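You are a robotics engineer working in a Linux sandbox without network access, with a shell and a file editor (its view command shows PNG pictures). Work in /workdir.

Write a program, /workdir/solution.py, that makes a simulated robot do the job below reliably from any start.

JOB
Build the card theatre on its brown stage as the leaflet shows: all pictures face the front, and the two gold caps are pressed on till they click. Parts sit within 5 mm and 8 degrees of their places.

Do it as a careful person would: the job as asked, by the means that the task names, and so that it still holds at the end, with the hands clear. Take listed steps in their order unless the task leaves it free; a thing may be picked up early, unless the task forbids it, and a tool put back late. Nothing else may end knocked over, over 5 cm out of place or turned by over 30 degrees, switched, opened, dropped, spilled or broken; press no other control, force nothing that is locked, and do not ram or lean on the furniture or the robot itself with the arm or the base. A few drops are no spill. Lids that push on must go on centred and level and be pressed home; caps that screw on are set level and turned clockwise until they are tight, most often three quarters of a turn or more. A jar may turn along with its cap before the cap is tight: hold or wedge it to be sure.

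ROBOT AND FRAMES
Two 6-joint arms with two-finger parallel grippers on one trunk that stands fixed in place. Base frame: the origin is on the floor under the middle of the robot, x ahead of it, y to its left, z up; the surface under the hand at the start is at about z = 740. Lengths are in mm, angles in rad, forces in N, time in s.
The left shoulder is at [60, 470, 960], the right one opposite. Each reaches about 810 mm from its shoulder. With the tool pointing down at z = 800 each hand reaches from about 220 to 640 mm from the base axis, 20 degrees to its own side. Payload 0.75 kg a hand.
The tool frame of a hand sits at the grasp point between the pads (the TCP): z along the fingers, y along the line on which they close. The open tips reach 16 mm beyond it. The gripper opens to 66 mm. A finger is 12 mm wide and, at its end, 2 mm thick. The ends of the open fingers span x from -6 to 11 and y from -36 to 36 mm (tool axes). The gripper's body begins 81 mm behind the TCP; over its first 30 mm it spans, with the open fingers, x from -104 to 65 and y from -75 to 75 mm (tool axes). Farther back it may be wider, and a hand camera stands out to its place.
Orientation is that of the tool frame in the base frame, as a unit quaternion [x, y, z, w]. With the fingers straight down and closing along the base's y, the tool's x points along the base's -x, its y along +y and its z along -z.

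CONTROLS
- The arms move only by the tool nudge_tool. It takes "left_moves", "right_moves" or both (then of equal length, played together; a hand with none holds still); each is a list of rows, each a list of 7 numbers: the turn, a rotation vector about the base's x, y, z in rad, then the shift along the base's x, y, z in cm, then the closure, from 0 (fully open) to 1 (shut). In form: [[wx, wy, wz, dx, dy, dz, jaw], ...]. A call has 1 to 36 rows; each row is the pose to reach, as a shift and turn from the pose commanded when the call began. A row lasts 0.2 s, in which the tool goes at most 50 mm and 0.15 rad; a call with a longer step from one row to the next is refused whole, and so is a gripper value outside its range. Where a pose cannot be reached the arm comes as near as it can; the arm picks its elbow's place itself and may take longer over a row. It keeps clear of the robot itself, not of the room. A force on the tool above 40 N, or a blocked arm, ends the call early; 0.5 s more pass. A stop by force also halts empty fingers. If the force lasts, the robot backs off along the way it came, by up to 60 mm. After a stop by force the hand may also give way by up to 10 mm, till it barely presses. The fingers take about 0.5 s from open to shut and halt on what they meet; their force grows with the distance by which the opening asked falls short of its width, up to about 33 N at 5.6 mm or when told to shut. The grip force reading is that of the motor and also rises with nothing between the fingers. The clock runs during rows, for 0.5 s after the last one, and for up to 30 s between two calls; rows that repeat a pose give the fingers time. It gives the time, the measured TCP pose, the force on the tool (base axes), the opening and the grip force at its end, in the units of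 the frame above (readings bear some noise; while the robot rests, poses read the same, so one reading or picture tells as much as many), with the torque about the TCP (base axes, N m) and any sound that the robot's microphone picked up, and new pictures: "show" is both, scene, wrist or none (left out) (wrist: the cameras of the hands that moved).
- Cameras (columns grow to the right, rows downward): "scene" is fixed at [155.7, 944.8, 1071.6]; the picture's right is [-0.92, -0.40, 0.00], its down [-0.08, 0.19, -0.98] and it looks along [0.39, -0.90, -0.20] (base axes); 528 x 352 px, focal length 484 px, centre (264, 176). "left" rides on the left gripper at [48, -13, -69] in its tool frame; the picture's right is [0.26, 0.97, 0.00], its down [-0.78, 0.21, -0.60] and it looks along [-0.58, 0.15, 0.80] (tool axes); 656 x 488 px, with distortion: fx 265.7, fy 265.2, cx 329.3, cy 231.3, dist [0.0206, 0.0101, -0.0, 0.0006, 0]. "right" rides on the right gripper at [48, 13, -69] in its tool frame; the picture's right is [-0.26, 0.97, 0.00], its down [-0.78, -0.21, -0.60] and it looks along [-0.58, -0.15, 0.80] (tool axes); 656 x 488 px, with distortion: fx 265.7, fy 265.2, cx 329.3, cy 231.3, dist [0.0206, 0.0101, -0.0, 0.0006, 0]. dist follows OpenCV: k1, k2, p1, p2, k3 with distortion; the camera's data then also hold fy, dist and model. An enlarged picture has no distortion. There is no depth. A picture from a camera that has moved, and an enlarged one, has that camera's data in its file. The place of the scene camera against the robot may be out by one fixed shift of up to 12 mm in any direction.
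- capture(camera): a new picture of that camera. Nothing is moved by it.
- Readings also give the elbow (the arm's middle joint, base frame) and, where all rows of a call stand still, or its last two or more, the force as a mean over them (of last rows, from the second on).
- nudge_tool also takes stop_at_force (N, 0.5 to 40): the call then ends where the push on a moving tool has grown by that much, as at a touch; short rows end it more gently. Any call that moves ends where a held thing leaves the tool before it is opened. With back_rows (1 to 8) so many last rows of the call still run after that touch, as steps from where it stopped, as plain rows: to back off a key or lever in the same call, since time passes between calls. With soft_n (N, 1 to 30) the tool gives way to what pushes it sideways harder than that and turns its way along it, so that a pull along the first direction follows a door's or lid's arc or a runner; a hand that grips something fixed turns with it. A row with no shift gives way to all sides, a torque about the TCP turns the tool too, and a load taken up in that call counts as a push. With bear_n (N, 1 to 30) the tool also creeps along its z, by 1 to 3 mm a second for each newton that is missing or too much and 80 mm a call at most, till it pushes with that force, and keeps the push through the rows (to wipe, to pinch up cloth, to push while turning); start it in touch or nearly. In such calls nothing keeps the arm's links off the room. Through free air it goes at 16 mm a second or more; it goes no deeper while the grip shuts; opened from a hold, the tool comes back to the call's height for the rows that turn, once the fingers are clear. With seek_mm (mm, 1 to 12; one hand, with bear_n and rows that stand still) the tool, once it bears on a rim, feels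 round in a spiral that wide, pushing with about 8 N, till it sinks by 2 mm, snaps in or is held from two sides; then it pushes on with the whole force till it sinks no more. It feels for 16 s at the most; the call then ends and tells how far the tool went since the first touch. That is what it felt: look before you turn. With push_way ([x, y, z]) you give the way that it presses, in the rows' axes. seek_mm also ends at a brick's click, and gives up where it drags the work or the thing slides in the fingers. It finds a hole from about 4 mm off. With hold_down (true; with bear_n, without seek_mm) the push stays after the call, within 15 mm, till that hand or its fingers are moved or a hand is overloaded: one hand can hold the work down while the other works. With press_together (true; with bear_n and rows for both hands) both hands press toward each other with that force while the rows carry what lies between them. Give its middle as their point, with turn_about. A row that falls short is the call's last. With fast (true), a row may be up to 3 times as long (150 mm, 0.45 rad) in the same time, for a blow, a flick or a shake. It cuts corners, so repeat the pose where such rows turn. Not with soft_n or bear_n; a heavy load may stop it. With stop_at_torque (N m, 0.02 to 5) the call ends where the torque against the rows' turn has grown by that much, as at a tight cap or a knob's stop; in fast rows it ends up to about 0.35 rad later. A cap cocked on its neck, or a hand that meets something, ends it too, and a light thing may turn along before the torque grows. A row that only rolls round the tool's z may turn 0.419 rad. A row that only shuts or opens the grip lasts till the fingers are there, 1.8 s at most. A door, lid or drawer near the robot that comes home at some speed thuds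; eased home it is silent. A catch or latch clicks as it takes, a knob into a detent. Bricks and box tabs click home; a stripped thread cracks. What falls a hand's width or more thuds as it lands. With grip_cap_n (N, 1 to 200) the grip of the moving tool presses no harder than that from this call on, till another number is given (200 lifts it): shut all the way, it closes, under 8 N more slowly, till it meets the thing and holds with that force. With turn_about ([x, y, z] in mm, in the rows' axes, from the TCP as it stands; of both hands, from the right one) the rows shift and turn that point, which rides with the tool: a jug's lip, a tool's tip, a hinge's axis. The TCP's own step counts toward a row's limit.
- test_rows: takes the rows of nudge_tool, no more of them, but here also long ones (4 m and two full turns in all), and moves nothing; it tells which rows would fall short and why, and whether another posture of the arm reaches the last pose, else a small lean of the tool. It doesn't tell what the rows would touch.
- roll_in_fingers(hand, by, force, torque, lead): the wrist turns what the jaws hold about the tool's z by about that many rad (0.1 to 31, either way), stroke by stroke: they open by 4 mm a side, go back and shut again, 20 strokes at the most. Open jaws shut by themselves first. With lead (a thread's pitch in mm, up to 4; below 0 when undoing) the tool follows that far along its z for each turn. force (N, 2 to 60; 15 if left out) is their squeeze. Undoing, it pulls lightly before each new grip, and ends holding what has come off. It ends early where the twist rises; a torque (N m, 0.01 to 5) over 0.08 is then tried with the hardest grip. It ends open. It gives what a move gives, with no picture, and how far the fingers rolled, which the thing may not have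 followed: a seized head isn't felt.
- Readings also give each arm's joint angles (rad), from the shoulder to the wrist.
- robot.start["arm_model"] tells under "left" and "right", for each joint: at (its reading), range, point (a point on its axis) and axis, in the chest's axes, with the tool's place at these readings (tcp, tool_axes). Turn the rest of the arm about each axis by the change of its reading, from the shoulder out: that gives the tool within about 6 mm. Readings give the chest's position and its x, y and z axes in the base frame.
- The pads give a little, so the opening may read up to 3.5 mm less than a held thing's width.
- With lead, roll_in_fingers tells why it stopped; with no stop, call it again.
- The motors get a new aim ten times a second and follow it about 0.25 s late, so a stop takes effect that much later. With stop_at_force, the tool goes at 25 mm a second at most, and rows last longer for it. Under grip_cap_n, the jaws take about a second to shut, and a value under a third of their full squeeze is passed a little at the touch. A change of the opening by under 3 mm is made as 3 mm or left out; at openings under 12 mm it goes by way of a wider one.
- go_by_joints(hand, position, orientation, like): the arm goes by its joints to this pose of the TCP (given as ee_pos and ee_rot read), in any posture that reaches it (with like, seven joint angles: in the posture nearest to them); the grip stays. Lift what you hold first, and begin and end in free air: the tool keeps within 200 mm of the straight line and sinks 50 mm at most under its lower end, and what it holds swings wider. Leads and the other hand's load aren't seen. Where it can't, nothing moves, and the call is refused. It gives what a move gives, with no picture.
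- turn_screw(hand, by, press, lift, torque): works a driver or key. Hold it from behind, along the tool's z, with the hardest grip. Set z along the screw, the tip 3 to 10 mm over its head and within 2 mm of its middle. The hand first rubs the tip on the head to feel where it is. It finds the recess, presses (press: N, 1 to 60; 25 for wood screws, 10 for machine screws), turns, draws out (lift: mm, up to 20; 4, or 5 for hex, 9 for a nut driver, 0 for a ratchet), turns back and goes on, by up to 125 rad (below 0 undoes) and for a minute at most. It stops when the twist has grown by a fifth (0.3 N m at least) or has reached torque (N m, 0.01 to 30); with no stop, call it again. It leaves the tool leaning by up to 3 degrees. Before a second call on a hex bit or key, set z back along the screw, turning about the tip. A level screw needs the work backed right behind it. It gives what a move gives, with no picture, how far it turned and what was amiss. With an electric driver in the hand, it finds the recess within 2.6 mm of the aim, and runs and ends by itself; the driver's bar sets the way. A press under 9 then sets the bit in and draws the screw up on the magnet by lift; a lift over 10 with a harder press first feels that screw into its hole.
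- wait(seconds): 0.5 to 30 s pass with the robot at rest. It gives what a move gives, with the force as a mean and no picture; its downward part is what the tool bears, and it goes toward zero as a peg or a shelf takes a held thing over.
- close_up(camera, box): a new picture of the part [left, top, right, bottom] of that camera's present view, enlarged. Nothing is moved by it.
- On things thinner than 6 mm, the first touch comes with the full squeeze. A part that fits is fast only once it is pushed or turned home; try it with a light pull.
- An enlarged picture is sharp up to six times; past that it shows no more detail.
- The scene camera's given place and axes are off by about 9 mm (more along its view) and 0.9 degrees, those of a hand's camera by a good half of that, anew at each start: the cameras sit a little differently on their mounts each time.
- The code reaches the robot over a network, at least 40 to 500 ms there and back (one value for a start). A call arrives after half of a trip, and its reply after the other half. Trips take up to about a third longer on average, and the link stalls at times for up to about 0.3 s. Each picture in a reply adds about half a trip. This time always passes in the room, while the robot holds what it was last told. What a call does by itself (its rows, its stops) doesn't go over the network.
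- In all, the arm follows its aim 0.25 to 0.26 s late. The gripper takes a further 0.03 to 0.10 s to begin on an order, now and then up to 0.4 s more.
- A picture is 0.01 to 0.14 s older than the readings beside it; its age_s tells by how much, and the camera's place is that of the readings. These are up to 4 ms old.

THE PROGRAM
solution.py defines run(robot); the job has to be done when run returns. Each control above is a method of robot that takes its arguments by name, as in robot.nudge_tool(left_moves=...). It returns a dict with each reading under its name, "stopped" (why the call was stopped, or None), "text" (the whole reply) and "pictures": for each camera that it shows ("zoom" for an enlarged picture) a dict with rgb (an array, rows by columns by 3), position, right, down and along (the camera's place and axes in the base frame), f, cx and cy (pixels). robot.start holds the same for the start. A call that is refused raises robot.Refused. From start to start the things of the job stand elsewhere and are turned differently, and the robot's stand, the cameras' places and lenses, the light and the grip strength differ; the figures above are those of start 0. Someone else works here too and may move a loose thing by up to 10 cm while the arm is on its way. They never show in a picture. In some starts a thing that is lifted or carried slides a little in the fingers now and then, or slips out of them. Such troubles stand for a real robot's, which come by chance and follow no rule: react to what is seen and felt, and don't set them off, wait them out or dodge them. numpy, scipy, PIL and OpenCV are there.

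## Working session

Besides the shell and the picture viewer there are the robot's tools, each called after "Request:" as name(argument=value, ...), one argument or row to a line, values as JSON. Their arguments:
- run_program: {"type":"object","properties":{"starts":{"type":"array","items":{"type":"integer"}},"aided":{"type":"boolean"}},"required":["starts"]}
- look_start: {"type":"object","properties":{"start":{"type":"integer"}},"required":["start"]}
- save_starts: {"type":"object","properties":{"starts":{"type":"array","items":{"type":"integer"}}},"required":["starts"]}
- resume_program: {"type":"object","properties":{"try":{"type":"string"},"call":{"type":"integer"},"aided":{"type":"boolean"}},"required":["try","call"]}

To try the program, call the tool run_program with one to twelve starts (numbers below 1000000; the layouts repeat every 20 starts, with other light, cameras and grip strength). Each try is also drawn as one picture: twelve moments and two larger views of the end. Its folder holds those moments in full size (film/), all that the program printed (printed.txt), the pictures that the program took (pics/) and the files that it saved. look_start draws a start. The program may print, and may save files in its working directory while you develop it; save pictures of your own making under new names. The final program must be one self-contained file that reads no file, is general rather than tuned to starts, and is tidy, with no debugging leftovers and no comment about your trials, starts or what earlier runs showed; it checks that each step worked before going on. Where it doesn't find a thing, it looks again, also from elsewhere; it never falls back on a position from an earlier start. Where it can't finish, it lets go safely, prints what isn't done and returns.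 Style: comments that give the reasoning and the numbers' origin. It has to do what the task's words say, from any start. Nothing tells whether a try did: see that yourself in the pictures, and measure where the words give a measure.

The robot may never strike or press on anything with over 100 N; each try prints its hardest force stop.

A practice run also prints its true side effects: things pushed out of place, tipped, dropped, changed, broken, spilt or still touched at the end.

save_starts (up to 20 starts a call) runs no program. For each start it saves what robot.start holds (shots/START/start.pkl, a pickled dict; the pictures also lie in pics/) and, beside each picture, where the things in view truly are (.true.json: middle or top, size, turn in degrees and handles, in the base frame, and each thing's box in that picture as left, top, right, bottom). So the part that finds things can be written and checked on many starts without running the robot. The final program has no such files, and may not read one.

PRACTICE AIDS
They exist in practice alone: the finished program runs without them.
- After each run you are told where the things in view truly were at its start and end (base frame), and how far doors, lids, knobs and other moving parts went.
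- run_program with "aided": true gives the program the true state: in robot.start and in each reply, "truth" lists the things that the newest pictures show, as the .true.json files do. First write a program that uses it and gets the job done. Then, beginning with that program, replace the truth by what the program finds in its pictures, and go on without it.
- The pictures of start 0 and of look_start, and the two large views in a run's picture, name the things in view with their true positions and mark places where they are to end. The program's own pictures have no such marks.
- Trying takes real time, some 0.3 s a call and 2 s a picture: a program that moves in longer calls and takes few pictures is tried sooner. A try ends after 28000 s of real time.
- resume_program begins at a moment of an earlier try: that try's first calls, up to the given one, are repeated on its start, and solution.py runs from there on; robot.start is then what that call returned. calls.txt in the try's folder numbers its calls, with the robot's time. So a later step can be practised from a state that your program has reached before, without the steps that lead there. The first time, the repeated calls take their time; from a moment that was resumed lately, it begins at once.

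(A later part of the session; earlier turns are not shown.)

```bash
cd /workdir && cat src/50_scene.py
```

```text
# ----------------------------------------------------------------------------------------------
# The scene: where everything is, what is in the way, and how to look at it
# ----------------------------------------------------------------------------------------------

class Scene:
    # Space to keep out of, as blocks: the leaflet behind the board and whatever stands beside it.
    AROUND = [(215, 600, -260, 260, 290), (-400, 600, 440, 900, 75), (-400, 600, -900, -440, 75)]
    # The deck that carries the arms, in the base frame.
    DECK = (-400, 190, -700, 700, 835)
    # A card leans by up to 3 degrees in its slot.
    SLOT_LEANS = np.array([-2.5, -1.2, 0, 1.2, 2.5]) * DEG

    def __init__(self, robot):
        self.robot, self.parts, self.rng = robot, leaflet(), np.random.default_rng(0)
        self.calibration = Calibration()
        self.hands = [Hand(robot, side, self.calibration) for side in ("left", "right")]
        self.hands[0].other, self.hands[1].other = self.hands[::-1]
        self.stage, self.surveyed = np.eye(4), False

    def whereabouts(self, but=None):
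        """The parts that have been found, with their present poses."""
        held = {hand.load: hand.tool @ hand.grip for hand in self.hands if hand.load}
        return [(part, held.get(part, part.pose)) for part in self.parts if part.pose is not None and part is not but]

    # ---- room to move

    def clearance(self, balls, but=None):
        def to_blocks(points, blocks):
            b = np.array(blocks, float)[:, None]
            beyond = np.maximum(np.maximum(b[..., 0:4:2] - points[:, :2], points[:, :2] - b[..., 1:4:2]), 0)
            return np.sqrt((beyond ** 2).sum(2) + np.maximum(points[:, 2] - b[..., 4], 0) ** 2).min(0)

        unseen = [] if self.surveyed else [(*rack[:4], WALL_HEIGHT + 5) for rack in RACKS]
        points = balls[:, :3]
        room = np.minimum(to_blocks(points, BLOCKS + self.AROUND + unseen), points[:, 2])
        room = np.minimum(room, to_blocks(apply(self.calibration.kit_pose(), points), [self.DECK]))
        least = (room - balls[:, 3]).min()
        for part, T in self.whereabouts(but):
            least = min(least, (part.distance(apply(inv(T), points)) - balls[:, 3]).min())
        return least

    def room(self, hand, T, other):
        """The least distance from a hand and its load, at the pose T, to anything else."""
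        balls = hand.balls(T, hand.laden_body())
        return min(self.clearance(balls, hand.load), gap_between(balls, other) - 15) if hand.at_ease(T) else -99

    def clear_above(self, hand, T, room):
        """The lowest pose above T that has this much room."""
        other = hand.other.balls()
        for up in range(0, 240, 4):
            above = hand.drawn_in(shifted(T, up * EZ))
            if self.room(hand, above, other) >= room:
                return above
        raise Setback(f"the {hand.side} hand has no room")

    def travel(self, hand, goal):
        """Go to a pose. Where there is no way, first the other hand and then this one stands aside."""
        for first in (None, hand.other, hand):
            if first:
                self.stand_aside(first)
            rows = self.route(hand, goal)
            if rows:
                return hand.move(rows)
        raise Setback(f"the {hand.side} hand has no free way")

    def stand_aside(self, hand):
        aside = pose((350, 380 * hand.sign, 1080), rot_z(-hand.sign * 45 * DEG) @ FINGERS_DOWN)
        hand.move(self.route(hand, inv(self.calibration.kit_pose()) @ aside))

    def make_way(self, hand, T):
        """Get the other hand away from a pose and from the space above it."""
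        if any(gap_between(hand.balls(shifted(T, shift), hand.laden_body()), hand.other.balls()) < 40
               for shift in ((0, 0, 0), (-35, 0, 50), (-15, 0, 110))):
            self.stand_aside(hand.other)

    def route(self, hand, goal, margin=16):
        """Poses along the shortest of some detours, upward and toward the robot, that has room all along."""
        start, room = hand.tool, functools.partial(self.room, hand, other=hand.other.balls())
        ends, best = [(start[:3, 3], room(start)), (goal[:3, 3], room(goal))], (-margin / 3, [], [])
        top = max(start[2, 3], goal[2, 3])
        detours = [(up, back) for up in (0, 20, 45, 75, 110, 150) for back in (0, 40, 100, 180)]
        for detour in [None] + sorted(detours, key=lambda d: d[0] + 0.6 * d[1]):
            corners = [start, goal]
            if detour:
                corners[1:1] = [shifted(T, (top + detour[0] - T[2, 3]) * EZ) for T in corners]
                middle = moved(corners[1], step_between(corners[1], corners[2]) / 2)
                corners.insert(2, shifted(middle, -detour[1] * EX))
            path = [hand.drawn_in(T) for A, B in zip(corners, corners[1:]) for T in line_to(A, B, 9, 0.04)]
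            rooms, spare = [], 0
            for T in path:
                rooms.append(room(T))
                # Near the ends there can be no more room than the ends have.
                need = min([margin] + [r - 1.5 + 0.2 * np.linalg.norm(T[:3, 3] - p) for p, r in ends])
                spare = min(spare, rooms[-1] - need)
                if spare <= best[0]:
                    break
            if spare > best[0]:
                best = spare, path, rooms
            if spare == 0:
                break
        _, path, rooms = best
        # The arm cuts corners by about one row's length, so rows are short where room is scarce.
        rows, i = [], -1
        while i < len(path) - 1:
            i = min(i + int(np.clip(min(rooms[max(i - 1, 0):i + 6]) / 11, 1, 3)), len(path) - 1)
            rows.append(path[i])
        return rows

    # ---- looking

    def hidden(self, hand, eye, points, but=None, other=None):
        """Which points this hand's camera can't see from the eye."""
        hidden = behind_blocks(eye, points) | behind_balls(eye, points, hand.other.balls() if other is None else other)
        for part, T in self.whereabouts(but):
            hidden |= part.hides(apply(inv(T), eye), apply(inv(T), points))
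        return hidden

    def picture(self, hand, points=None):
        """A new picture, enlarged to these points if given."""
        if points is None:
            view = hand.view = View(self.robot.capture(camera=hand.side)["pictures"][hand.side])
        else:
            at, size = hand.view.project(apply(inv(hand.tool @ hand.mount), points)), hand.view.size
            half = size * np.clip(((np.ptp(at, axis=0) + 40) / size).max(), 0.25, 0.8) / 2
            middle = np.clip((at.min(0) + at.max(0)) / 2, half, size - half)
            box = np.r_[middle - half, middle + half].astype(int).tolist()
            view = View(self.robot.close_up(camera=hand.side, box=box)["pictures"]["zoom"])
        view.mask_fingers(hand.mount, hand.gap)
        view.place, view.hand = hand.tool @ hand.mount, hand
        return view

    def look(self, hand, points=None):
        hand.rest_a_moment()
        view = self.picture(hand, points)
        self.locate(hand, view)
        return view

    def locate(self, hand, view, start=None):
        """Find the camera's pose from the kit's edges, and learn from it. Returns whether that worked."""
        c = self.calibration
        guess = inv(hand.true_pose(c.state) @ hand.mount)
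        H = np.array([step_between(guess, inv(hand.true_pose(c.state + 1e-5 * e) @ hand.mount)) / 1e-5
                      for e in np.eye(len(c.state))]).T
        rest = H[:, hand.own][:, 6:] * c.REST
        expected = H @ c.covariance @ H.T + rest @ rest.T
        firmness = np.linalg.inv(expected)
        start = inv(view.place) if start is None else start
        edges = copy.copy(KIT_EDGES)
        edges.point = np.where(ON_STAGE[:, None], apply(self.stage, edges.point), edges.point)
        edges = edges.pick(view.shows(view.project(apply(start, edges.point)), -60))
        sights = [(view, np.eye(4), edges.pick(~self.hidden(hand, inv(start)[:3, 3], edges.point)))]
        fit = Fit(sights, guess, firmness, (6, 3, 1.5), start)
        for _ in range(12):
            if fit.share > 0.7 or fit.expected < 60:
                break
            start = moved(guess, np.linalg.cholesky(expected) @ self.rng.standard_normal(6))
            fit = max(fit, Fit(sights, guess, firmness, (12, 6, 3, 1.5), start), key=lambda f: f.found * f.share)
        step = step_between(guess, fit.pose)
        if fit.share < 0.55 or fit.found < 60 or step @ firmness @ step > 100:
            return False
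        gain = c.covariance @ H.T @ firmness
        c.state = c.state + gain @ step
        c.covariance = c.covariance - gain @ (expected - np.linalg.inv(fit.firmness)) @ gain.T
        view.place, model = inv(fit.pose), hand.true_pose(c.state)
        hand.rest, hand.rest_at = step_between(model, view.place @ inv(hand.mount)), model[:3, 3]
        return True

    def track_stage(self, view):
        """The stage has a millimetre of play between its cleats, which is as much as a slot forgives."""
        seen = ~self.hidden(view.hand, view.place[:3, 3], KIT_EDGES.point)
        board = Fit([(view, view.place, KIT_EDGES.pick(seen & ~ON_STAGE))], np.eye(4),
                    firmness_about(np.eye(4), view.place, (1, 1, 1), (0.3, 0.3, 0.3)), (3, 1.5))
        stage = Fit([(view, inv(board.pose) @ view.place, KIT_EDGES.pick(seen & ON_STAGE))], self.stage,
                    firmness_about(self.stage, self.stage, (0.3, 0.3, 0.001), (0.001, 0.001, 0.15)), (3, 1.5))
        if board.found > 120 and stage.found > 100:
            self.stage = stage.pose
            for part in self.parts:
                part.goal = self.stage @ part.on_stage

    def sights(self, part, T, views):
        """The part's edges that each view can show, if it is at about this pose."""
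        sights = []
        for view in views:
            eye = view.place[:3, 3]
            edges = part.edges(apply(inv(T), eye))
            sights.append((view, view.place, edges.pick(~self.hidden(view.hand, eye, apply(T, edges.point), part))))
        return sights

    @staticmethod
    def facing(hand, target, azimuth, elevation, distance):
        """The tool pose whose camera has a target in the free part of its picture, just beside the fingers' ends."""
        sight = rot_z(azimuth) @ rot_y(elevation) @ EX
        R = rot_z(azimuth) @ rot_y(elevation + 17 * DEG - 90 * DEG) @ FINGERS_DOWN
        return pose(target - distance * sight - R @ hand.mount[:3, 3], R)

    def free_for(self, hand, T, others):
        """Whether a hand can look from a pose. A wrist that bends upward would have to flip on the way there."""
        balls, q = hand.balls(T, hand.body(OPENING)), hand.joints_for(T)
        return (hand.at_ease(T) and abs(q[3]) < 1.3 + 0.4 * (q[4] > 0.7) and q[4] > 0.3
                and hand.stretch(T) < hand.STRETCH - 10 and self.clearance(balls) > 18
                and all(gap_between(balls, other) > 40 for other in others))

    def viewpoint(self, hand, part, T, others):
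        """From where this hand sees most of a part at the pose T, while the other one is at others[0]."""
        front = np.arctan2(T[1, 0], T[0, 0]) if isinstance(part, Card) else 0
        best = (0, None)
        for azimuth in -hand.sign * np.arange(0, 76, 12.5) * DEG:
            for elevation in np.array([22, 32, 42, 50, 58]) * DEG:
                for distance in (170, 210, 260, 320, 390):
                    tool = self.facing(hand, apply(T, part.middle), azimuth, elevation, distance)
                    if distance < 2.3 * part.radius or not self.free_for(hand, tool, others):
                        continue
                    eye = apply(tool, hand.mount[:3, 3])
                    seen = 1 - self.hidden(hand, eye, apply(T, part.points), part, others[0]).mean()
                    # From about 35 degrees aside, a card's shift and its lean both show.
                    slant = np.cos(1.6 * (abs(azimuth - front) - 33 * DEG)) * np.cos(elevation - 30 * DEG)
                    worth = seen * slant / (distance + 150)
                    best = max(best, (worth, tool), key=lambda b: b[0])
                    break
        if best[1] is None:
            raise Setback(f"there is no view of the {part.name}")
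        return best[1]

    # ---- finding things

    def find_kit(self):
        """Look over the table from high up with both hands, and calibrate their cameras on the way."""
        for hand in self.hands:
            hand.set_aim()
        for ahead, turn in ((15, 30), (28, 15), (5, 45), (20, 0)):
            for hand in sorted(self.hands, key=lambda h: h.sign * h.pose[1, 3]):
                T = pose((310, 190 * hand.sign, 1070), rot_z(-hand.sign * turn * DEG) @ rot_y(-ahead * DEG) @ FINGERS_DOWN)
                hand.follow(line_to(hand.pose, T, 35, 0.12))
            if all([self.first_look(hand) for hand in self.hands]):
                return
        raise Setback("the theatre's board isn't to be seen")

    def first_look(self, hand):
        hand.rest_a_moment()
        picture = self.robot.capture(camera=hand.side)["pictures"][hand.side]
        mount, share = find_mount(picture, hand.gap, hand.mount)
        if share < 0.75:
            return False
        hand.mount, c = mount, self.calibration
        view = hand.view = View(picture)
        view.mask_fingers(mount, hand.gap)
        view.place = hand.tool @ mount
        first, to_camera = not c.state.any(), inv(hand.pose @ mount)
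        rough = [inv(view.place)]
        if first:
            places = np.array([to_camera @ pose((x, y, MAT_HEIGHT), rot_z(a * DEG)) for x in range(330, 720, 15)
                               for y in range(-270, 271, 15) for a in (-20, -10, 0, 10, 20)])
            score = likeness(view, colour_features(cv2.GaussianBlur(view.rgb, (0, 0), 4)), places)
            rough = places[np.argsort(-score)[:12:4]]
        for kit in rough:
            kit = match_colours(view, kit, np.array([20, 20, 8, 0.06, 0.06, 0.06]), self.rng)
            if first:
                seen = inv(to_camera) @ kit
                c.kit = pose((*seen[:2, 3], MAT_HEIGHT), rot_z(np.arctan2(seen[1, 0], seen[0, 0])))
            if self.locate(hand, view, kit):
                return True
        return False

    def find_cards(self):
        """Look at each rack's front and rear rows, from more sides while cards are missing."""
        for ahead, azimuth, elevation in ((-75, 15, 50), (45, 20, 42), (-75, -15, 55), (45, -15, 50), (-60, 35, 45),
                                          (-60, 0, 62), (40, 0, 55)):
            for hand, rack in zip(self.hands, RACKS):
                target = np.array([ahead, np.mean(rack[2:4]), 40])
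                stands = [self.facing(hand, target, hand.sign * azimuth * DEG, elevation * DEG, far) for far in (280, 230)]
                stands = [T for T in stands if self.free_for(hand, T, [hand.other.balls()])]
                missing = [p for p in self.parts if isinstance(p, Card) and p.pose is None]
                if missing and stands:
                    self.travel(hand, stands[0])
                    view = self.look(hand)
                    # Of two equal cards, a rack's own goes to the place on its side.
                    for card in sorted(missing, key=lambda p: -hand.sign * p.goal[1, 3]):
                        self.search_rack(card, rack, view)
        self.surveyed = True

    def search_rack(self, card, rack, view):
        floor = RACK_TOP - SLOT_DEPTH
        taken = [(T[0, 3], T[1, 3], part.foot) for part, T in self.whereabouts()]
        spots = [(x, y, floor) for x in RACK_ROWS for y in np.arange(rack[2] + card.foot, rack[3] - card.foot, 1.5)
                 if not any(abs(x - a) < 20 and abs(y - b) < card.foot + foot for a, b, foot in taken)]
        if spots:
            places = np.array([pose(spot, rot_y(lean)) for spot in spots for lean in self.SLOT_LEANS])
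            score = evidence(view, card.front.pick(card.front.point[:, 2] > SLOT_DEPTH + 2), places, 1.6)
            fit = self.best_fit(card, places, score, [view], self.in_slot)
            if score.max() > 0.12 and fit.share > 0.68 and fit.found > 35:
                card.pose = fit.pose

    @staticmethod
    def in_slot(T):
        return firmness_about(T, T @ pose(6 * EZ), (0.3, 2, 0.3), (0.3, 1.5, 0.3))

    def best_fit(self, part, poses, score, views, firmness):
        """Fit from the few likeliest of many poses; waves and flags repeat, so the likeliest may be wrong."""
        fits, score = [], score.copy()
        corners = np.array([(0, part.radius, 0, 1), (0, -part.radius, 2 * part.middle[2], 1)]).T
        while len(fits) < 4 and score.max() > -1:
            T = poses[score.argmax()]
            score[np.linalg.norm((poses - T) @ corners, axis=1).max(1) < 6] = -1
            fits.append(Fit(self.sights(part, T, views), T, firmness(T), (4, 2, 1.5)))
        return max(fits, key=lambda fit: fit.found * fit.share ** 2)

    def fit_near(self, part, T, poses, views, firmness, blur=1.4):
        """Fit a part that is at one of many poses round T."""
        _, _, edges = self.sights(part, T, views[:1])[0]
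        poses = np.array(poses)
        score = evidence(views[0], edges, poses, blur) if len(edges.point) else np.zeros(len(poses))
        return self.best_fit(part, poses, score, views, firmness)

    def fit_standing(self, card, T, views):
        upright = pose(T[:3, 3], rot_z(np.arctan2(T[1, 0], T[0, 0])))
        return self.fit_near(card, T, [upright @ pose(rotation=rot_y(a)) for a in self.SLOT_LEANS], views, self.in_slot)

    def fit_built(self, part, views):
        """Fit a part at or not quite down in its place."""
        T = part.above_goal(-part.entry)
        sways = np.arange(-9, 10, 1.5) - part.sway if isinstance(part, RoofCard) else [0]
        poses = [shifted(T, (x, 0, z)) @ turn_about(part.seat, lean * EY) for x in sways
                 for z in np.arange(0, part.entry + 1, 2) for lean in np.arange(-4.5, 5, 1.5) * DEG]
        mm = (2.5, 1, 2) if isinstance(part, Bunting) else (0.4, 2, 2)
        return self.fit_near(part, T, poses, views, lambda T: firmness_about(T, T @ pose(part.seat), mm, (1.5, 1.5, 0.4)))

    def fit_held(self, hand, views):
        """Fit the part in a hand. It lies in the plane between the fingers, but may have slid and turned there."""
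        part, pinch = hand.load, hand.tool @ pose(PINCH)
        T = hand.tool @ part.between_fingers(hand.grip)
        lever = np.linalg.norm(apply(T, part.points) - pinch[:3, 3], axis=1).max()
        fits = []
        for mm, degrees, pitch in ((6, 12, 2), (21, 36, 3.5)):
            shifts, turns = np.arange(-mm, mm + 1, pitch), np.linspace(-1, 1, 2 * int(degrees * DEG * lever / pitch) + 3)
            poses = (pinch @ np.array([pose((x, 0, z)) for x in shifts for z in shifts])[:, None]
                     @ np.array([pose(rotation=rot_y(a * degrees * DEG)) for a in turns]) @ inv(pinch) @ T)
            fits.append(self.fit_near(part, T, poses.reshape(-1, 4, 4), views,
                                      lambda T: firmness_about(T, pinch, (3, 0.35, 3), (0.5, 3, 0.5)), 0.7 * pitch))
            if fits[-1].share > 0.75:
                break
        return max(fits, key=lambda fit: fit.found * fit.share ** 2)

    def find_cap(self, cap):
        """Look over the board's front, from more places while no loose cap shows, and pick the nearest one."""
        cap.pose = None
        hands = sorted(self.hands, key=lambda hand: hand.stretch(cap.goal))
        for target in ((-110, 0.7 * cap.goal[1, 3], 0), (-110, 110, 0), (-110, -110, 0), (20, 0, 0)):
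            for hand in hands:
                stands = [self.facing(hand, np.array(target), -hand.sign * azimuth * DEG, 60 * DEG, far)
                          for azimuth in (15, 40) for far in (240, 300)]
                stands = [T for T in stands if self.free_for(hand, T, [hand.other.balls()])]
                if stands:
                    self.travel(hand, stands[0])
                    found = self.search_caps(self.look(hand))
                    if found:
                        cap.pose = min(found, key=lambda T: np.linalg.norm(T[:3, 3] - cap.goal[:3, 3]))
                        return

    def search_caps(self, view):
        """Poses of the loose caps that a view shows: gold spots that have a cap's outline."""
        x, y = np.meshgrid(np.arange(-260, 200, 2.0), np.arange(-260, 260, 2.0))
        ground = np.where(np.abs(x) < BOARD_DEPTH / 2, 0, -BOARD_THICKNESS)
        for x0, x1, y0, y1, top in BLOCKS:
            ground = np.where((x > x0) & (x < x1) & (y > y0) & (y < y1), top, ground)
        points = np.stack([x, y, ground + Cap.middle[2]], -1)
        at = view.pixels(points)
        r, g, b = np.moveaxis(view.sample(at), -1, 0)
        gold = np.clip((g - b) / (g + 20) - 0.3, 0, 0.3) * (r > g) * view.shows(at)
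        score = ndimage.gaussian_filter(gold, 2.2) - ndimage.gaussian_filter(gold, 7)
        peaks = np.argwhere((score == ndimage.maximum_filter(score, 9)) & (score > 0.04))
        found = []
        for i, j in sorted(peaks, key=lambda p: -score[tuple(p)])[:10]:
            if not any(part.hides(apply(inv(T), view.place[:3, 3]), apply(inv(T), points[i, j][None]))[0]
                       for part, T in self.whereabouts() if isinstance(part, Card) or part.built):
                fit = self.fit_cap(pose(points[i, j] - Cap.middle), [view])
                if fit.share > 0.65 and fit.found > 10:
                    found.append(fit.pose)
        return found

    def fit_cap(self, T, views):
        firmness = firmness_about(T, T, (4, 4, 0.2), (0.2, 0.2, 0.01))
        sights = [(view, view.place, self.parts[0].edges(apply(inv(T), view.place[:3, 3]))) for view in views]
        return Fit(sights, T, firmness, (6, 3, 2))
```

```bash
cd /workdir && cat src/55_plan.py src/60_job.py; cat dev/dbg.py dev/e10.py
```

```text
# ----------------------------------------------------------------------------------------------
# Choosing hands and grips
# ----------------------------------------------------------------------------------------------

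LEANS = np.arange(0, 41) * DEG
LEANING = np.array([pose(rotation=rot_y(-lean)) for lean in LEANS])
SKEWING = {sign: np.array([turn_about(PINCH, -sign * lean * EX) for lean in LEANS]) for sign in (-1, 1)}


class Hold:
    """One way for a hand to hold a part. grip: the tool's pose in the part's frame.

    Fingers that pinch a card flat have their wrist in the card's plane, and the rear rows can lie beyond its
    reach. Then the fingers take the card a little askew, and bring it to its slot leaning toward the robot.
    The costs only rank the holds; 1 stands for a drawback like a lean of 10 degrees.
    """

    def __init__(self, scene, hand, part, grip, cost=0.0):
        self.scene, self.hand, self.part, self.grip = scene, hand, part, grip
        self.pinch, self.cost = apply(grip, PINCH), cost + 0.4 * (1 + grip[2, 2])
        self.askew, self.taking = self.first_in_reach(part.pose @ grip @ SKEWING[hand.sign], 15)
        self.lean, self.placing = self.first_in_reach(
            part.above_goal(0) @ pose(part.seat) @ LEANING @ pose(-part.seat) @ grip, 8)

    @property
    def opening(self):
        """Fingers that are askew need more room over the 25 mm by which they overlap the card."""
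        return self.part.opening + round(25 * self.askew)

    def first_in_reach(self, tools, rise):
        within = self.hand.stretch(np.array([pose(-8 * EZ), pose(rise * EZ)])[:, None] @ tools).max(0) <= Hand.STRETCH
        return (LEANS[within.argmax()], tools[within.argmax()]) if within.any() else (np.inf, tools[-1])

    def tool_for(self, height):
        """Where the tool must be for the part, as it really lies in the fingers, to be that high above its place."""
        return self.part.above_goal(height, self.lean) @ inv(self.hand.grip)

    def strain(self, T):
        return 0.5 * (max(self.hand.stretch(T) - 560, 0) / 35) ** 2

    def crowding(self, T):
        """A cost for having little room at a pose."""
        body = self.hand.body(self.part.opening)
        bulk = body[body[:, 3] > 5]
        room = min(self.scene.clearance(self.hand.balls(T, body), self.part),
                   (self.part.distance(apply(self.grip, bulk[:, :3])) - bulk[:, 3]).min())
        return (max(12 - room, 0) / 9) ** 2 if room > 1.5 and self.hand.at_ease(T) else np.inf

    def cost_to_take(self, roughly=False):
        # Fingers that are askew twist the card, and that would jam a short one in its slot.
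        if self.askew > min(self.part.most_lean, (25 if self.pinch[2] > 65 else 4) * DEG):
            return np.inf
        cost = (self.askew / (10 * DEG)) ** 2 + self.strain(self.taking)
        return cost if roughly else cost + self.crowding(self.taking)

    def cost_to_place(self, roughly=False):
        part = self.part
        if self.lean > part.most_lean:
            return np.inf
        cost = (self.lean / (10 * DEG)) ** 2 + 0.5 * (self.lean > part.UPRIGHT) + self.strain(self.placing)
        if roughly:
            return cost
        T = part.above_goal(-part.sinks(self.lean), self.lean)
        upper = apply(T, part.points[part.points[:, 2] > part.seat[2] + 12])
        if self.lean > part.UPRIGHT and self.scene.clearance(np.c_[upper, np.ones(len(upper))], part) < 1:
            cost += 20
        return cost + self.crowding(T @ self.grip)

    def covering(self):
        body = self.hand.body(self.part.opening + 6)
        return np.c_[apply(self.grip, body[:, :3]), body[:, 3]]


def by_cost(holds, cost, most=np.inf):
    """Yields (cost, hold), the cheapest first. cost(hold, True) is quick to work out and never too high."""
    queue = [(hold.cost + cost(hold, True), True, i) for i, hold in enumerate(holds)]
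    heapq.heapify(queue)
    while queue and queue[0][0] < most:
        least, rough, i = heapq.heappop(queue)
        if rough:
            heapq.heappush(queue, (holds[i].cost + cost(holds[i], False), False, i))
        else:
            yield least, holds[i]


def plan(scene, part):
    """The holds that bring a part to its place: one, or two if it is better passed to the other hand."""
    holds = [[Hold(scene, hand, part, *grip) for grip in part.grips(hand.sign)] for hand in scene.hands]
    best, hold = next(by_cost(holds[0] + holds[1], lambda h, roughly: h.cost_to_take(roughly) + h.cost_to_place(roughly)),
                      (np.inf, None))
    way, passing = [hold], 3.0
    for givers, takers in (holds, holds[::-1]) if isinstance(part, Card) else ():
        # The two hands come from either side, which keeps their motors apart.
        givers, takers = ([h for h in some if h.grip[2, 2] > -0.95] for some in (givers, takers))
        givers = [(a, giver, giver.covering()) for a, giver in by_cost(givers, Hold.cost_to_take, best - passing)]
        for b, taker in by_cost(takers, Hold.cost_to_place) if givers else ():
            if passing + givers[0][0] + b >= best:
                break
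            covered = taker.covering()
            for a, giver, balls in givers:
                if passing + a + b >= best:
                    break
                room = gap_between(balls, covered) if np.linalg.norm(giver.pinch - taker.pinch) > 8 else 0
                cost = passing + a + b + (max(12 - room, 0) / 6) ** 2
                if room > 5 and cost < best:
                    best, way = cost, [giver, taker]
    if best == np.inf:
        raise Setback(f"no hand can bring the {part.name} to its place")
    return way

# ----------------------------------------------------------------------------------------------
# The job
# ----------------------------------------------------------------------------------------------

class Job(Scene):

    def build(self, part):
        hand = next((hand for hand in self.hands if hand.load is part), None) or self.fetch(part)
        hold = self.carry(hand)
        if isinstance(part, Cap):
            self.press_on(hold)
        else:
            self.slide_in(hold)
        self.check(hold)

    # ---- taking

    def fetch(self, part):
        """Get a part into the hand that is to put it in, and return that hand."""
        if isinstance(part, Cap):
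            self.find_cap(part)
        elif part.pose is None:
            self.find_cards()
        if part.pose is None:
            raise Setback(f"the {part.name} isn't to be seen")
        holds = plan(self, part)
        self.take(holds[0])
        if len(holds) > 1:
            self.pass_over(*holds)
        return holds[-1].hand

    def take(self, hold):
        hand, part = hold.hand, hold.part
        self.make_way(hand, hold.taking)
        hand.jaw = 1 - hold.opening / OPENING
        # Only from a little in front does the hand's own camera see a card's picture.
        self.travel(hand, self.clear_above(hand, shifted(hold.taking, (-35 * isinstance(part, Card), 0, 30)), 14))
        view = self.look(hand)
        fit = self.fit_standing(part, part.pose, [view]) if isinstance(part, Card) else self.fit_cap(part.pose, [view])
        if fit.share < 0.5:
            part.pose = None
            raise Setback(f"the {part.name} is no longer where it was")
        part.pose = fit.pose
        self.reach_down(hand, shifted(hold.taking, apply(part.pose, hold.pinch) - apply(hold.taking, PINCH)))
        self.grasp(hand, part)
        # The far end may lag behind in the slot.
        self.rise(hand, SLOT_DEPTH + 10 + hand.doubt * np.abs(part.points[:, 1] - hold.pinch[1]).max())
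        hand.grip = part.between_fingers(hand.grip)

    def reach_down(self, hand, T):
        above = self.clear_above(hand, shifted(T, 12 * EZ), 9)
        self.travel(hand, above)
        hand.settle_at(above, 2)
        hand.go_straight(shifted(T, 2 * EZ), 5)
        hand.settle_at(T, 1)

    def grasp(self, hand, part):
        hand.open_to(0)
        if hand.gap < 0.4 * part.thickness:
            raise Setback(f"the {hand.side} hand missed the {part.name}")
        hand.load, hand.grip, hand.doubt = part, inv(hand.tool) @ part.pose, 0.15

    def rise(self, hand, mm):
        hand.go_straight(hand.drawn_in(shifted(hand.tool, mm * EZ)))

    def withdraw(self, hand):
        hand.go_straight(self.clear_above(hand, hand.tool, 9))

    def pass_over(self, giving, taking):
        """Pass a card from hand to hand, upright and in front of the chest."""
        part, giver, taker = giving.part, giving.hand, taking.hand
        T = inv(self.calibration.kit_pose()) @ pose((400, 0, MAT_HEIGHT + 130))
        self.stand_aside(taker)
        self.travel(giver, self.clear_above(giver, T @ inv(giver.grip), 30))
        self.watch(taker, part, giver.tool @ giver.grip, [giver.tool])
        self.measure(giver)
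        taker.jaw = 1 - (part.opening + 6) / OPENING
        back = pose(-(25 + np.ptp(part.points[:, 2]) / 10 - part.outside(taking.pinch)) * EZ)
        self.travel(taker, giver.tool @ giver.grip @ taking.grip @ back)
        taker.settle_at(giver.tool @ giver.grip @ taking.grip @ back, 2)
        taker.go_straight(giver.tool @ giver.grip @ taking.grip, 5)
        taker.settle_at(giver.tool @ giver.grip @ taking.grip, 1)
        part.pose = giver.tool @ giver.grip
        self.grasp(taker, part)
        giver.open_to(part.opening + 6)
        giver.load = None
        giver.go_straight(giver.tool @ pose(-50 * EZ))
        self.stand_aside(giver)

    # ---- putting in

    def watch(self, viewer, part, T, tools):
        """Send the free hand to where it sees a part at the pose T, clear of the other one at these poses."""
        self.travel(viewer, self.viewpoint(viewer, part, T, [viewer.other.balls(tool) for tool in tools]))
        viewer.open_to(OPENING)
        view = self.look(viewer)
        self.track_stage(view)
        return view

    def sways(self, view):
        """How far toward the back the tops of the two walls stand."""
        walls = [part for part in self.parts if isinstance(part, Wall)]
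        for wall in walls:
            fit = self.fit_standing(wall, wall.goal, [view])
            if fit.share > 0.5:
                wall.pose = fit.pose
        return [apply(wall.pose, (WALL_HEIGHT - NOTCH_DEPTH) * EZ)[0] - wall.goal[0, 3] for wall in walls]

    def measure(self, hand, closely=False):
        """See how the part lies in the fingers, and return its pose. closely: also from the hand's own camera."""
        part = hand.load
        hand.rest_a_moment()
        points = apply(hand.tool @ hand.grip, part.points)
        views = [self.picture(hand.other, np.r_[points, points - 10 * EZ])] + ([self.picture(hand)] if closely else [])
        for view in views:
            self.locate(view.hand, view)
        fit = self.fit_held(hand, views if isinstance(part, Cap) else views[:1])
        if fit.share < 0.5:
            raise Setback(f"the {part.name} isn't to be seen in the fingers")
        hand.grip, hand.doubt = inv(hand.tool) @ fit.pose, 0.0
        return fit.pose

    def carry(self, hand):
        """Bring a hand's part to a few mm above its place, under the other hand's eye."""
        part = hand.load
        hold = Hold(self, hand, part, inv(hand.grip))
        self.make_way(hand, hold.placing)
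        self.travel(hand, self.clear_above(hand, hold.tool_for(25), 10))
        view = self.watch(hand.other, part, part.above_goal(3, hold.lean), [hold.placing, hand.tool])
        if isinstance(part, RoofCard):
            part.sway = np.mean(self.sways(view))
        self.measure(hand)
        hold = Hold(self, hand, part, inv(hand.grip))
        above = self.clear_above(hand, hold.tool_for(16), 8)
        self.travel(hand, above)
        hand.settle_at(above, 2)
        hand.go_straight(hold.tool_for(7), 5)
        self.measure(hand, True)
        return hold

    def lower(self, hold, depth):
        """Line the part up with its place and sink it in, going by the readings.

        A slot's mouth is narrower than the arm can hit. So a card lands 2 mm short of it and is drawn across it
        under a light push. It is drawn away from the shoulder, the way that the push alone would make it slide.
        """
        hand, part = hold.hand, hold.part
        outward = np.array([1, -0.6 * hand.sign, 0]) * part.sweeps

        def off():
            return part.off_mouth(hand.tool @ hand.grip)

        def at(out, height):
            return shifted(hold.tool_for(height), out * outward)

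        def sunk():
            return off()[:, 2].max() < -min(0.6 * depth, 3)

        for _ in range(3):
            hand.steer(at(-2, 3), lambda: (np.abs(off() + 2 * outward - 3 * EZ) < (*part.play, 2)).all(), 10)
            hand.move([at(*step) for step in ((-2, 2.5), (-2, -1), (-2, -3), (-1, -4), (0, -4.5), (1, -5), (2, -5), (3, -5), (0, -5))])
            if hand.steer(at(0, -5), sunk, 1):
                return hand.steer(at(0, -depth), lambda: off()[:, 2].mean() < 2 - depth, 3)

    def slide_in(self, hold):
        hand, part = hold.hand, hold.part
        depth = part.sinks(hold.lean)
        for _ in range(4):
            self.lower(hold, depth)
            off = part.off_mouth(self.measure(hand, True))
            if off[:, 2].max() < -0.5 * depth and np.abs(off[:, 0]).max() < 2 * part.play[0] + 1:
                break
            self.rise(hand, 7 - off[:, 2].min())
            self.measure(hand, True)
        else:
            raise Setback(f"the {part.name} doesn't go in")
        hand.relax()
        hand.load, part.pose = None, part.above_goal(-part.entry)
        if hold.lean > part.UPRIGHT and part.sweeps:
            self.push_upright(hold)
        else:
            hand.open_to(part.opening)
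        # Both walls are left leaning to the front, so that their notches lie as far apart as a rail's.
        if isinstance(part, Wall):
            free = hand.tool
            hand.go_straight(self.touching(hand, free, part, part.goal @ pose(rotation=rot_y(-1.7 * DEG)), 1), 2)
            part.pose = part.goal @ pose(rotation=rot_y(-2.7 * DEG))
            hand.go_straight(shifted(hand.tool, 4 * EX))
        self.withdraw(hand)

    @staticmethod
    def touching(hand, T, card, card_pose, side, gap=None):
        """T shifted along x until the front (side -1) or rear finger touches a card at that pose."""
        finger = side * np.sign(T[0, 1])
        points = [finger_corner(finger, gap or hand.gap, near, 0, back) for near in (0, 1) for back in range(0, 31, 3)]
        points = apply(inv(card_pose) @ T, points)
        points = points[card.outside(points) < max(card.outside(points).min() + 3, 0)]
        return shifted(T, side * (1 - (side * points[:, 0]).min()) * EX)

    def push_upright(self, hold):
        """A leaning card, its foot in the slot, slides in by itself as the front finger pushes it upright."""
        hand, part, start, gap = hold.hand, hold.part, hold.hand.tool, 18
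        flat = part.goal @ hold.grip
        flat = shifted(flat, (gap / 2, *(apply(start, PINCH) - apply(flat, PINCH))[1:]))
        end = self.touching(hand, hold.first_in_reach(flat @ SKEWING[hand.sign], 8)[1], part, part.above_goal(-8, DEG), -1, gap)
        for share in (0.35, 0.7, 1):
            hand.open_to(3 + share * (gap - 3))
            hand.go_straight(moved(start, share * step_between(start, end)), 3)
        hand.settle_at(end, 1.5)

    def press_on(self, hold):
        hand, part = hold.hand, hold.part
        self.lower(hold, 4)
        hand.send([hand.aim] * 10, bear_n=26, push_way=[0, 0, -1])
        hand.set_aim()
        hand.open_to(part.opening)
        hand.load, part.pose = None, part.goal
        self.withdraw(hand)

    def check(self, hold):
        part, viewer = hold.part, hold.hand.other
        view = self.look(viewer, apply(part.pose, part.points))
        fit = self.fit_built(part, [view])
        if fit.share < 0.5:
            part.pose = None
            raise Setback(f"the {part.name} isn't in its place")
        part.pose, part.built = fit.pose, True

    def straighten_roof(self):
        """Leaning walls shift the roof by 6 mm. Within 2 mm of upright they stand by themselves."""
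        arch = next(part for part in self.parts if part.name == "arch")
        holds = [Hold(self, hand, arch, *grip) for hand in self.hands for grip in arch.grips(hand.sign)]
        hold = next(by_cost([h for h in holds if h.pinch[2] > WALL_HEIGHT - 20], Hold.cost_to_take))[1]
        hand, viewer = hold.hand, hold.hand.other
        upright = shifted(hold.taking, apply(arch.goal, hold.pinch) - apply(hold.taking, PINCH))
        self.make_way(hand, upright)
        hand.jaw = 1 - 24 / OPENING
        self.travel(hand, self.clear_above(hand, shifted(upright, 30 * EZ), 14))
        view = self.watch(viewer, arch, arch.goal, [upright, hand.tool])
        for _ in range(5):
            if abs(self.sways(view)[1]) < 2.5:
                return
            self.reach_down(hand, upright)
            hand.open_to(3.5)
            for _ in range(4):
                sway = self.sways(self.look(viewer))[1]
                if abs(sway) < 0.9:
                    break
                hand.settle_at(shifted(hand.tool, -sway * EX), 0.6)
            hand.open_to(24)
            hand.go_straight(self.clear_above(hand, shifted(upright, 30 * EZ), 14))
            view = self.look(viewer)
        raise Setback("the roof doesn't stay straight")

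    def recover(self):
        """After a setback: take stock of what the hands hold, and get them into free air."""
        for hand in self.hands:
            hand.rest_a_moment()
            hand.set_aim()
            if hand.load and hand.gap < 0.4 * hand.load.thickness:
                hand.load.pose, hand.load = None, None
            if not hand.load and hand.gap < Card.opening - 3:
                hand.open_to(Card.opening)
            self.withdraw(hand)

# ---- dev hooks
import pickle, time, os, traceback, sys
np.set_printoptions(precision=1,suppress=True,linewidth=200)
_LAST=[]; _N=[0]; _T0=time.time(); _CALLS=[0]; _F=[None]; _NOW=[0]; _TRUTH=[None]
def log(*a):
    if _F[0] is None: _F[0]=open('log.txt','a')
    print(*a,file=_F[0],flush=True)
def hook(cls,name):
    def deco(f):
        orig=getattr(cls,name)
        setattr(cls,name,lambda self,*a,**k: f(orig,self,*a,**k))
    return deco
@hook(Fit,'__init__')
def _(o,self,*a,**k): o(self,*a,**k); _LAST.append(self); del _LAST[:-20]
def S6(s): return s*[1,1,1,1/DEG,1/DEG,1/DEG]
def overlay(fit,name):
    ims=[]
    for s,cam in fit.searches:
        view=s.view; sc=2
        im=cv2.resize(view.rgb[:,:,::-1].astype(np.uint8),None,fx=sc,fy=sc,interpolation=cv2.INTER_CUBIC)
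        at=view.project(apply(inv(cam)@fit.pose,s.edges.point))
        for p,h in zip(at,s.hit): cv2.circle(im,tuple((((np.clip(p,-99,2000)+.5)*sc-.5)*16).astype(int)),24,(255,255,0) if h else (255,0,255),-1,cv2.LINE_AA,4)
        ims.append(cv2.resize(im,(984,732),interpolation=cv2.INTER_AREA))
    if ims:
        os.makedirs('ov',exist_ok=True); _N[0]+=1; cv2.imwrite(f'ov/{_N[0]:03d}_{name.replace(" ","_")}.jpg',np.hstack(ims)); return f'#{_N[0]}'
@hook(Scene,'locate')
def _(o,self,hand,view,start=None):
    before=hand.tool; del _LAST[:]; ok=o(self,hand,view,start)
    if not _LAST: log('      loc',hand.side[0],'none'); return ok
    f=max(_LAST,key=lambda f:f.found*f.share)
    log('      loc',hand.side[0],'OK' if ok else 'FAIL',f'f{view.f[0]:.0f} n{len(_LAST)} {f.found} {f.share:.2f}',S6(step_between(before,hand.tool)),'' if ok and f.share>.7 or f.expected<60 else overlay(f,'loc'))
    return ok
_EV=[0]
@hook(Scene,'best_fit')
def _(o,self,part,poses,score,views,firm):
    f=o(self,part,poses,score,views,firm); f.ev=score.max(); _LAST.append(f); return f
@hook(Scene,'search_rack')
def _(o,self,card,rack,view):
    del _LAST[:]; o(self,card,rack,view)
    if _LAST and (card.pose is not None or _LAST[-1].share>.55): f=_LAST[-1]; log('      rack',card.name,'FOUND' if card.pose is not None else 'no',f'{f.ev:.2f} {f.found} {f.share:.2f}',f.pose[:3,3],rotvec(f.pose[:3,:3])/DEG)
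def rd(h): r=h.reply; return f"c{_CALLS[0]} t{r['t']:.0f} gap {h.gap} F {r[h.side+'_wrist_force']}"
def fs(f): return f"ev{getattr(f,'ev',0):.2f} {f.found} {f.share:.2f}"
@hook(Scene,'fit_held')
def _(o,self,hand,views):
    T=hand.tool@hand.grip; f=o(self,hand,views); pinch=hand.tool@pose(PINCH); part=hand.load
    rel=inv(pinch)@f.pose@inv(T)@pinch
    log('   held',overlay(f,part.name),fs(f),'chg',S6(step_between(np.eye(4),rel)),'off',part.off_mouth(f.pose).ravel(),'rot',S6(step_between(part.goal,f.pose))[3:],rd(hand)); return f
@hook(Scene,'fit_standing')
def _(o,self,card,T,views):
    f=o(self,card,T,views); log('   stand',card.name,overlay(f,'stand'),fs(f),S6(step_between(T,f.pose))); return f
@hook(Scene,'fit_cap')
def _(o,self,T,views):
    f=o(self,T,views)
    if f.share>.4: log('   cap',overlay(f,'cap'),fs(f),T[:3,3],S6(step_between(T,f.pose))[:3])
    return f
@hook(Scene,'fit_built')
def _(o,self,part,views):
    f=o(self,part,views); log('  BUILT',part.name,overlay(f,'end'),fs(f),S6(step_between(part.goal,f.pose)),f'c{_CALLS[0]}'); return f
@hook(Hand,'steer')
def _(o,self,T,near,tries=8):
    c=_CALLS[0]; ok=o(self,T,near,tries)
    log('     steer',self.side[0],ok,_CALLS[0]-c,self.load.off_mouth(self.tool@self.grip).ravel() if self.load else '',S6(step_between(T,self.tool)),f's{self.stretch(self.tool):.0f}',rd(self)); return ok
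@hook(Hand,'open_to')
def _(o,self,gap,*a,**k):
    T=self.tool; r=o(self,gap,*a,**k); log('     jaw',self.side[0],gap,S6(step_between(T,self.tool)),rd(self)); return r
@hook(Scene,'track_stage')
def _(o,self,view):
    o(self,view); log('      stage',[(f.found,round(f.share,2)) for f in _LAST[-2:]],np.round(S6(step_between(np.eye(4),_LAST[-1].pose))[[0,1,5]],2).tolist())
def desc(h): return f"{h.hand.side[0]} t{np.degrees(np.arccos(-h.grip[2,2])):.0f} ({h.pinch[1]:.0f},{h.pinch[2]:.0f}) a{h.askew/DEG:.0f} L{h.lean/DEG:.0f}"
_plan0=plan
def plan(sc,part,*a,**k):
    hs=_plan0(sc,part,*a,**k); log('==',part.name,' > '.join(map(desc,hs)),f'c{_CALLS[0]} t{_NOW[0]:.0f} real{time.time()-_T0:.0f}'); return hs
@hook(Setback,'__init__')
def _(o,self,*a): o(self,*a); log('SETBACK',*a,f'c{_CALLS[0]}',' < '.join(f.name for f in traceback.extract_stack()[::-1] if f.name not in ('_','<lambda>'))[:90])
class Spy:
    def __init__(self,robot): self._r=robot; self.start=robot.start; self.Refused=robot.Refused
    def __getattr__(self,name):
        def f(**k):
            r=getattr(self._r,name)(**k); _CALLS[0]+=1; _NOW[0]=r.get('t',_NOW[0])
            if r.get('truth'): _TRUTH[0]=r['truth']
            if name not in ('capture','close_up'):
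                extra=[l for l in r['text'].split('\n') if l and not l.startswith(('t:','left_','right_','chest','left joints','right joints'))]
                if extra or r['stopped']: log('    !!',f'c{_CALLS[0]}',r['t'],r['stopped'],extra)
            return r
        return f
def checkpoint(job,name):
    r=job.robot; job.robot=None
    for h in job.hands: h.robot=None
    def ser(x):
        return {k:v for k,v in x.__dict__.items() if k not in ('robot','other','calibration','load','view','hands','parts','reply')}
    pickle.dump(dict(call=_CALLS[0],cal=job.calibration.__dict__,hands=[ser(h) for h in job.hands],loads=[h.load and h.load.name for h in job.hands],
        views=[{k:v for k,v in h.view.__dict__.items() if k not in ('hand','rgb','blind')} for h in job.hands],job={k:v for k,v in ser(job).items() if isinstance(v,(bool,int,float,np.ndarray))},
        parts=[(p.pose,p.built,p.sway) for p in job.parts]),open(f'ck_{_CALLS[0]:04d}_{name.replace(" ","_")}.pkl','wb'))
    job.robot=r
    for h in job.hands: h.robot=r
def restore(robot,path):
    d=pickle.load(open(path,'rb')); now=robot.start
    class R0: start=pickle.load(open('/workdir/shots/0/start.pkl','rb'))
    job=Job(R0); job.robot=robot; job.__dict__.update(d['job']); job.calibration.__dict__.update(d['cal']); _CALLS[0]=d['call']
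    for p,x in zip(job.parts,d['parts']): p.pose,p.built,p.sway=x
    for h,x,v,l in zip(job.hands,d['hands'],d['views'],d['loads']):
        h.__dict__.update(x); h.robot=robot; h.view=View.__new__(View); h.view.__dict__.update(v); h.load=next((p for p in job.parts if p.name==l),None)
    if now is not None: job.hands[0].rest_a_moment()
    return job
def go(job,parts):
    for part in parts:
        if part.built: continue
        checkpoint(job,part.name)
        for k in range(2):
            try: job.build(part); break
            except Exception as e:
                if not isinstance(e,Setback): log(traceback.format_exc()[-900:])
                try: job.recover()
                except Setback: pass
        for h in job.hands:
            if h.load: h.open_to(20); h.load.pose=None; h.load=None
    checkpoint(job,'roof')
    try: job.straighten_roof()
    except Exception: log(traceback.format_exc()[-900:])
    for h in job.hands: job.stand_aside(h)
def run(robot):
    job=Job(Spy(robot)); job.find_kit(); job.find_cards(); log([p.name for p in job.parts if p.pose is None])
    go(job,job.parts)
```

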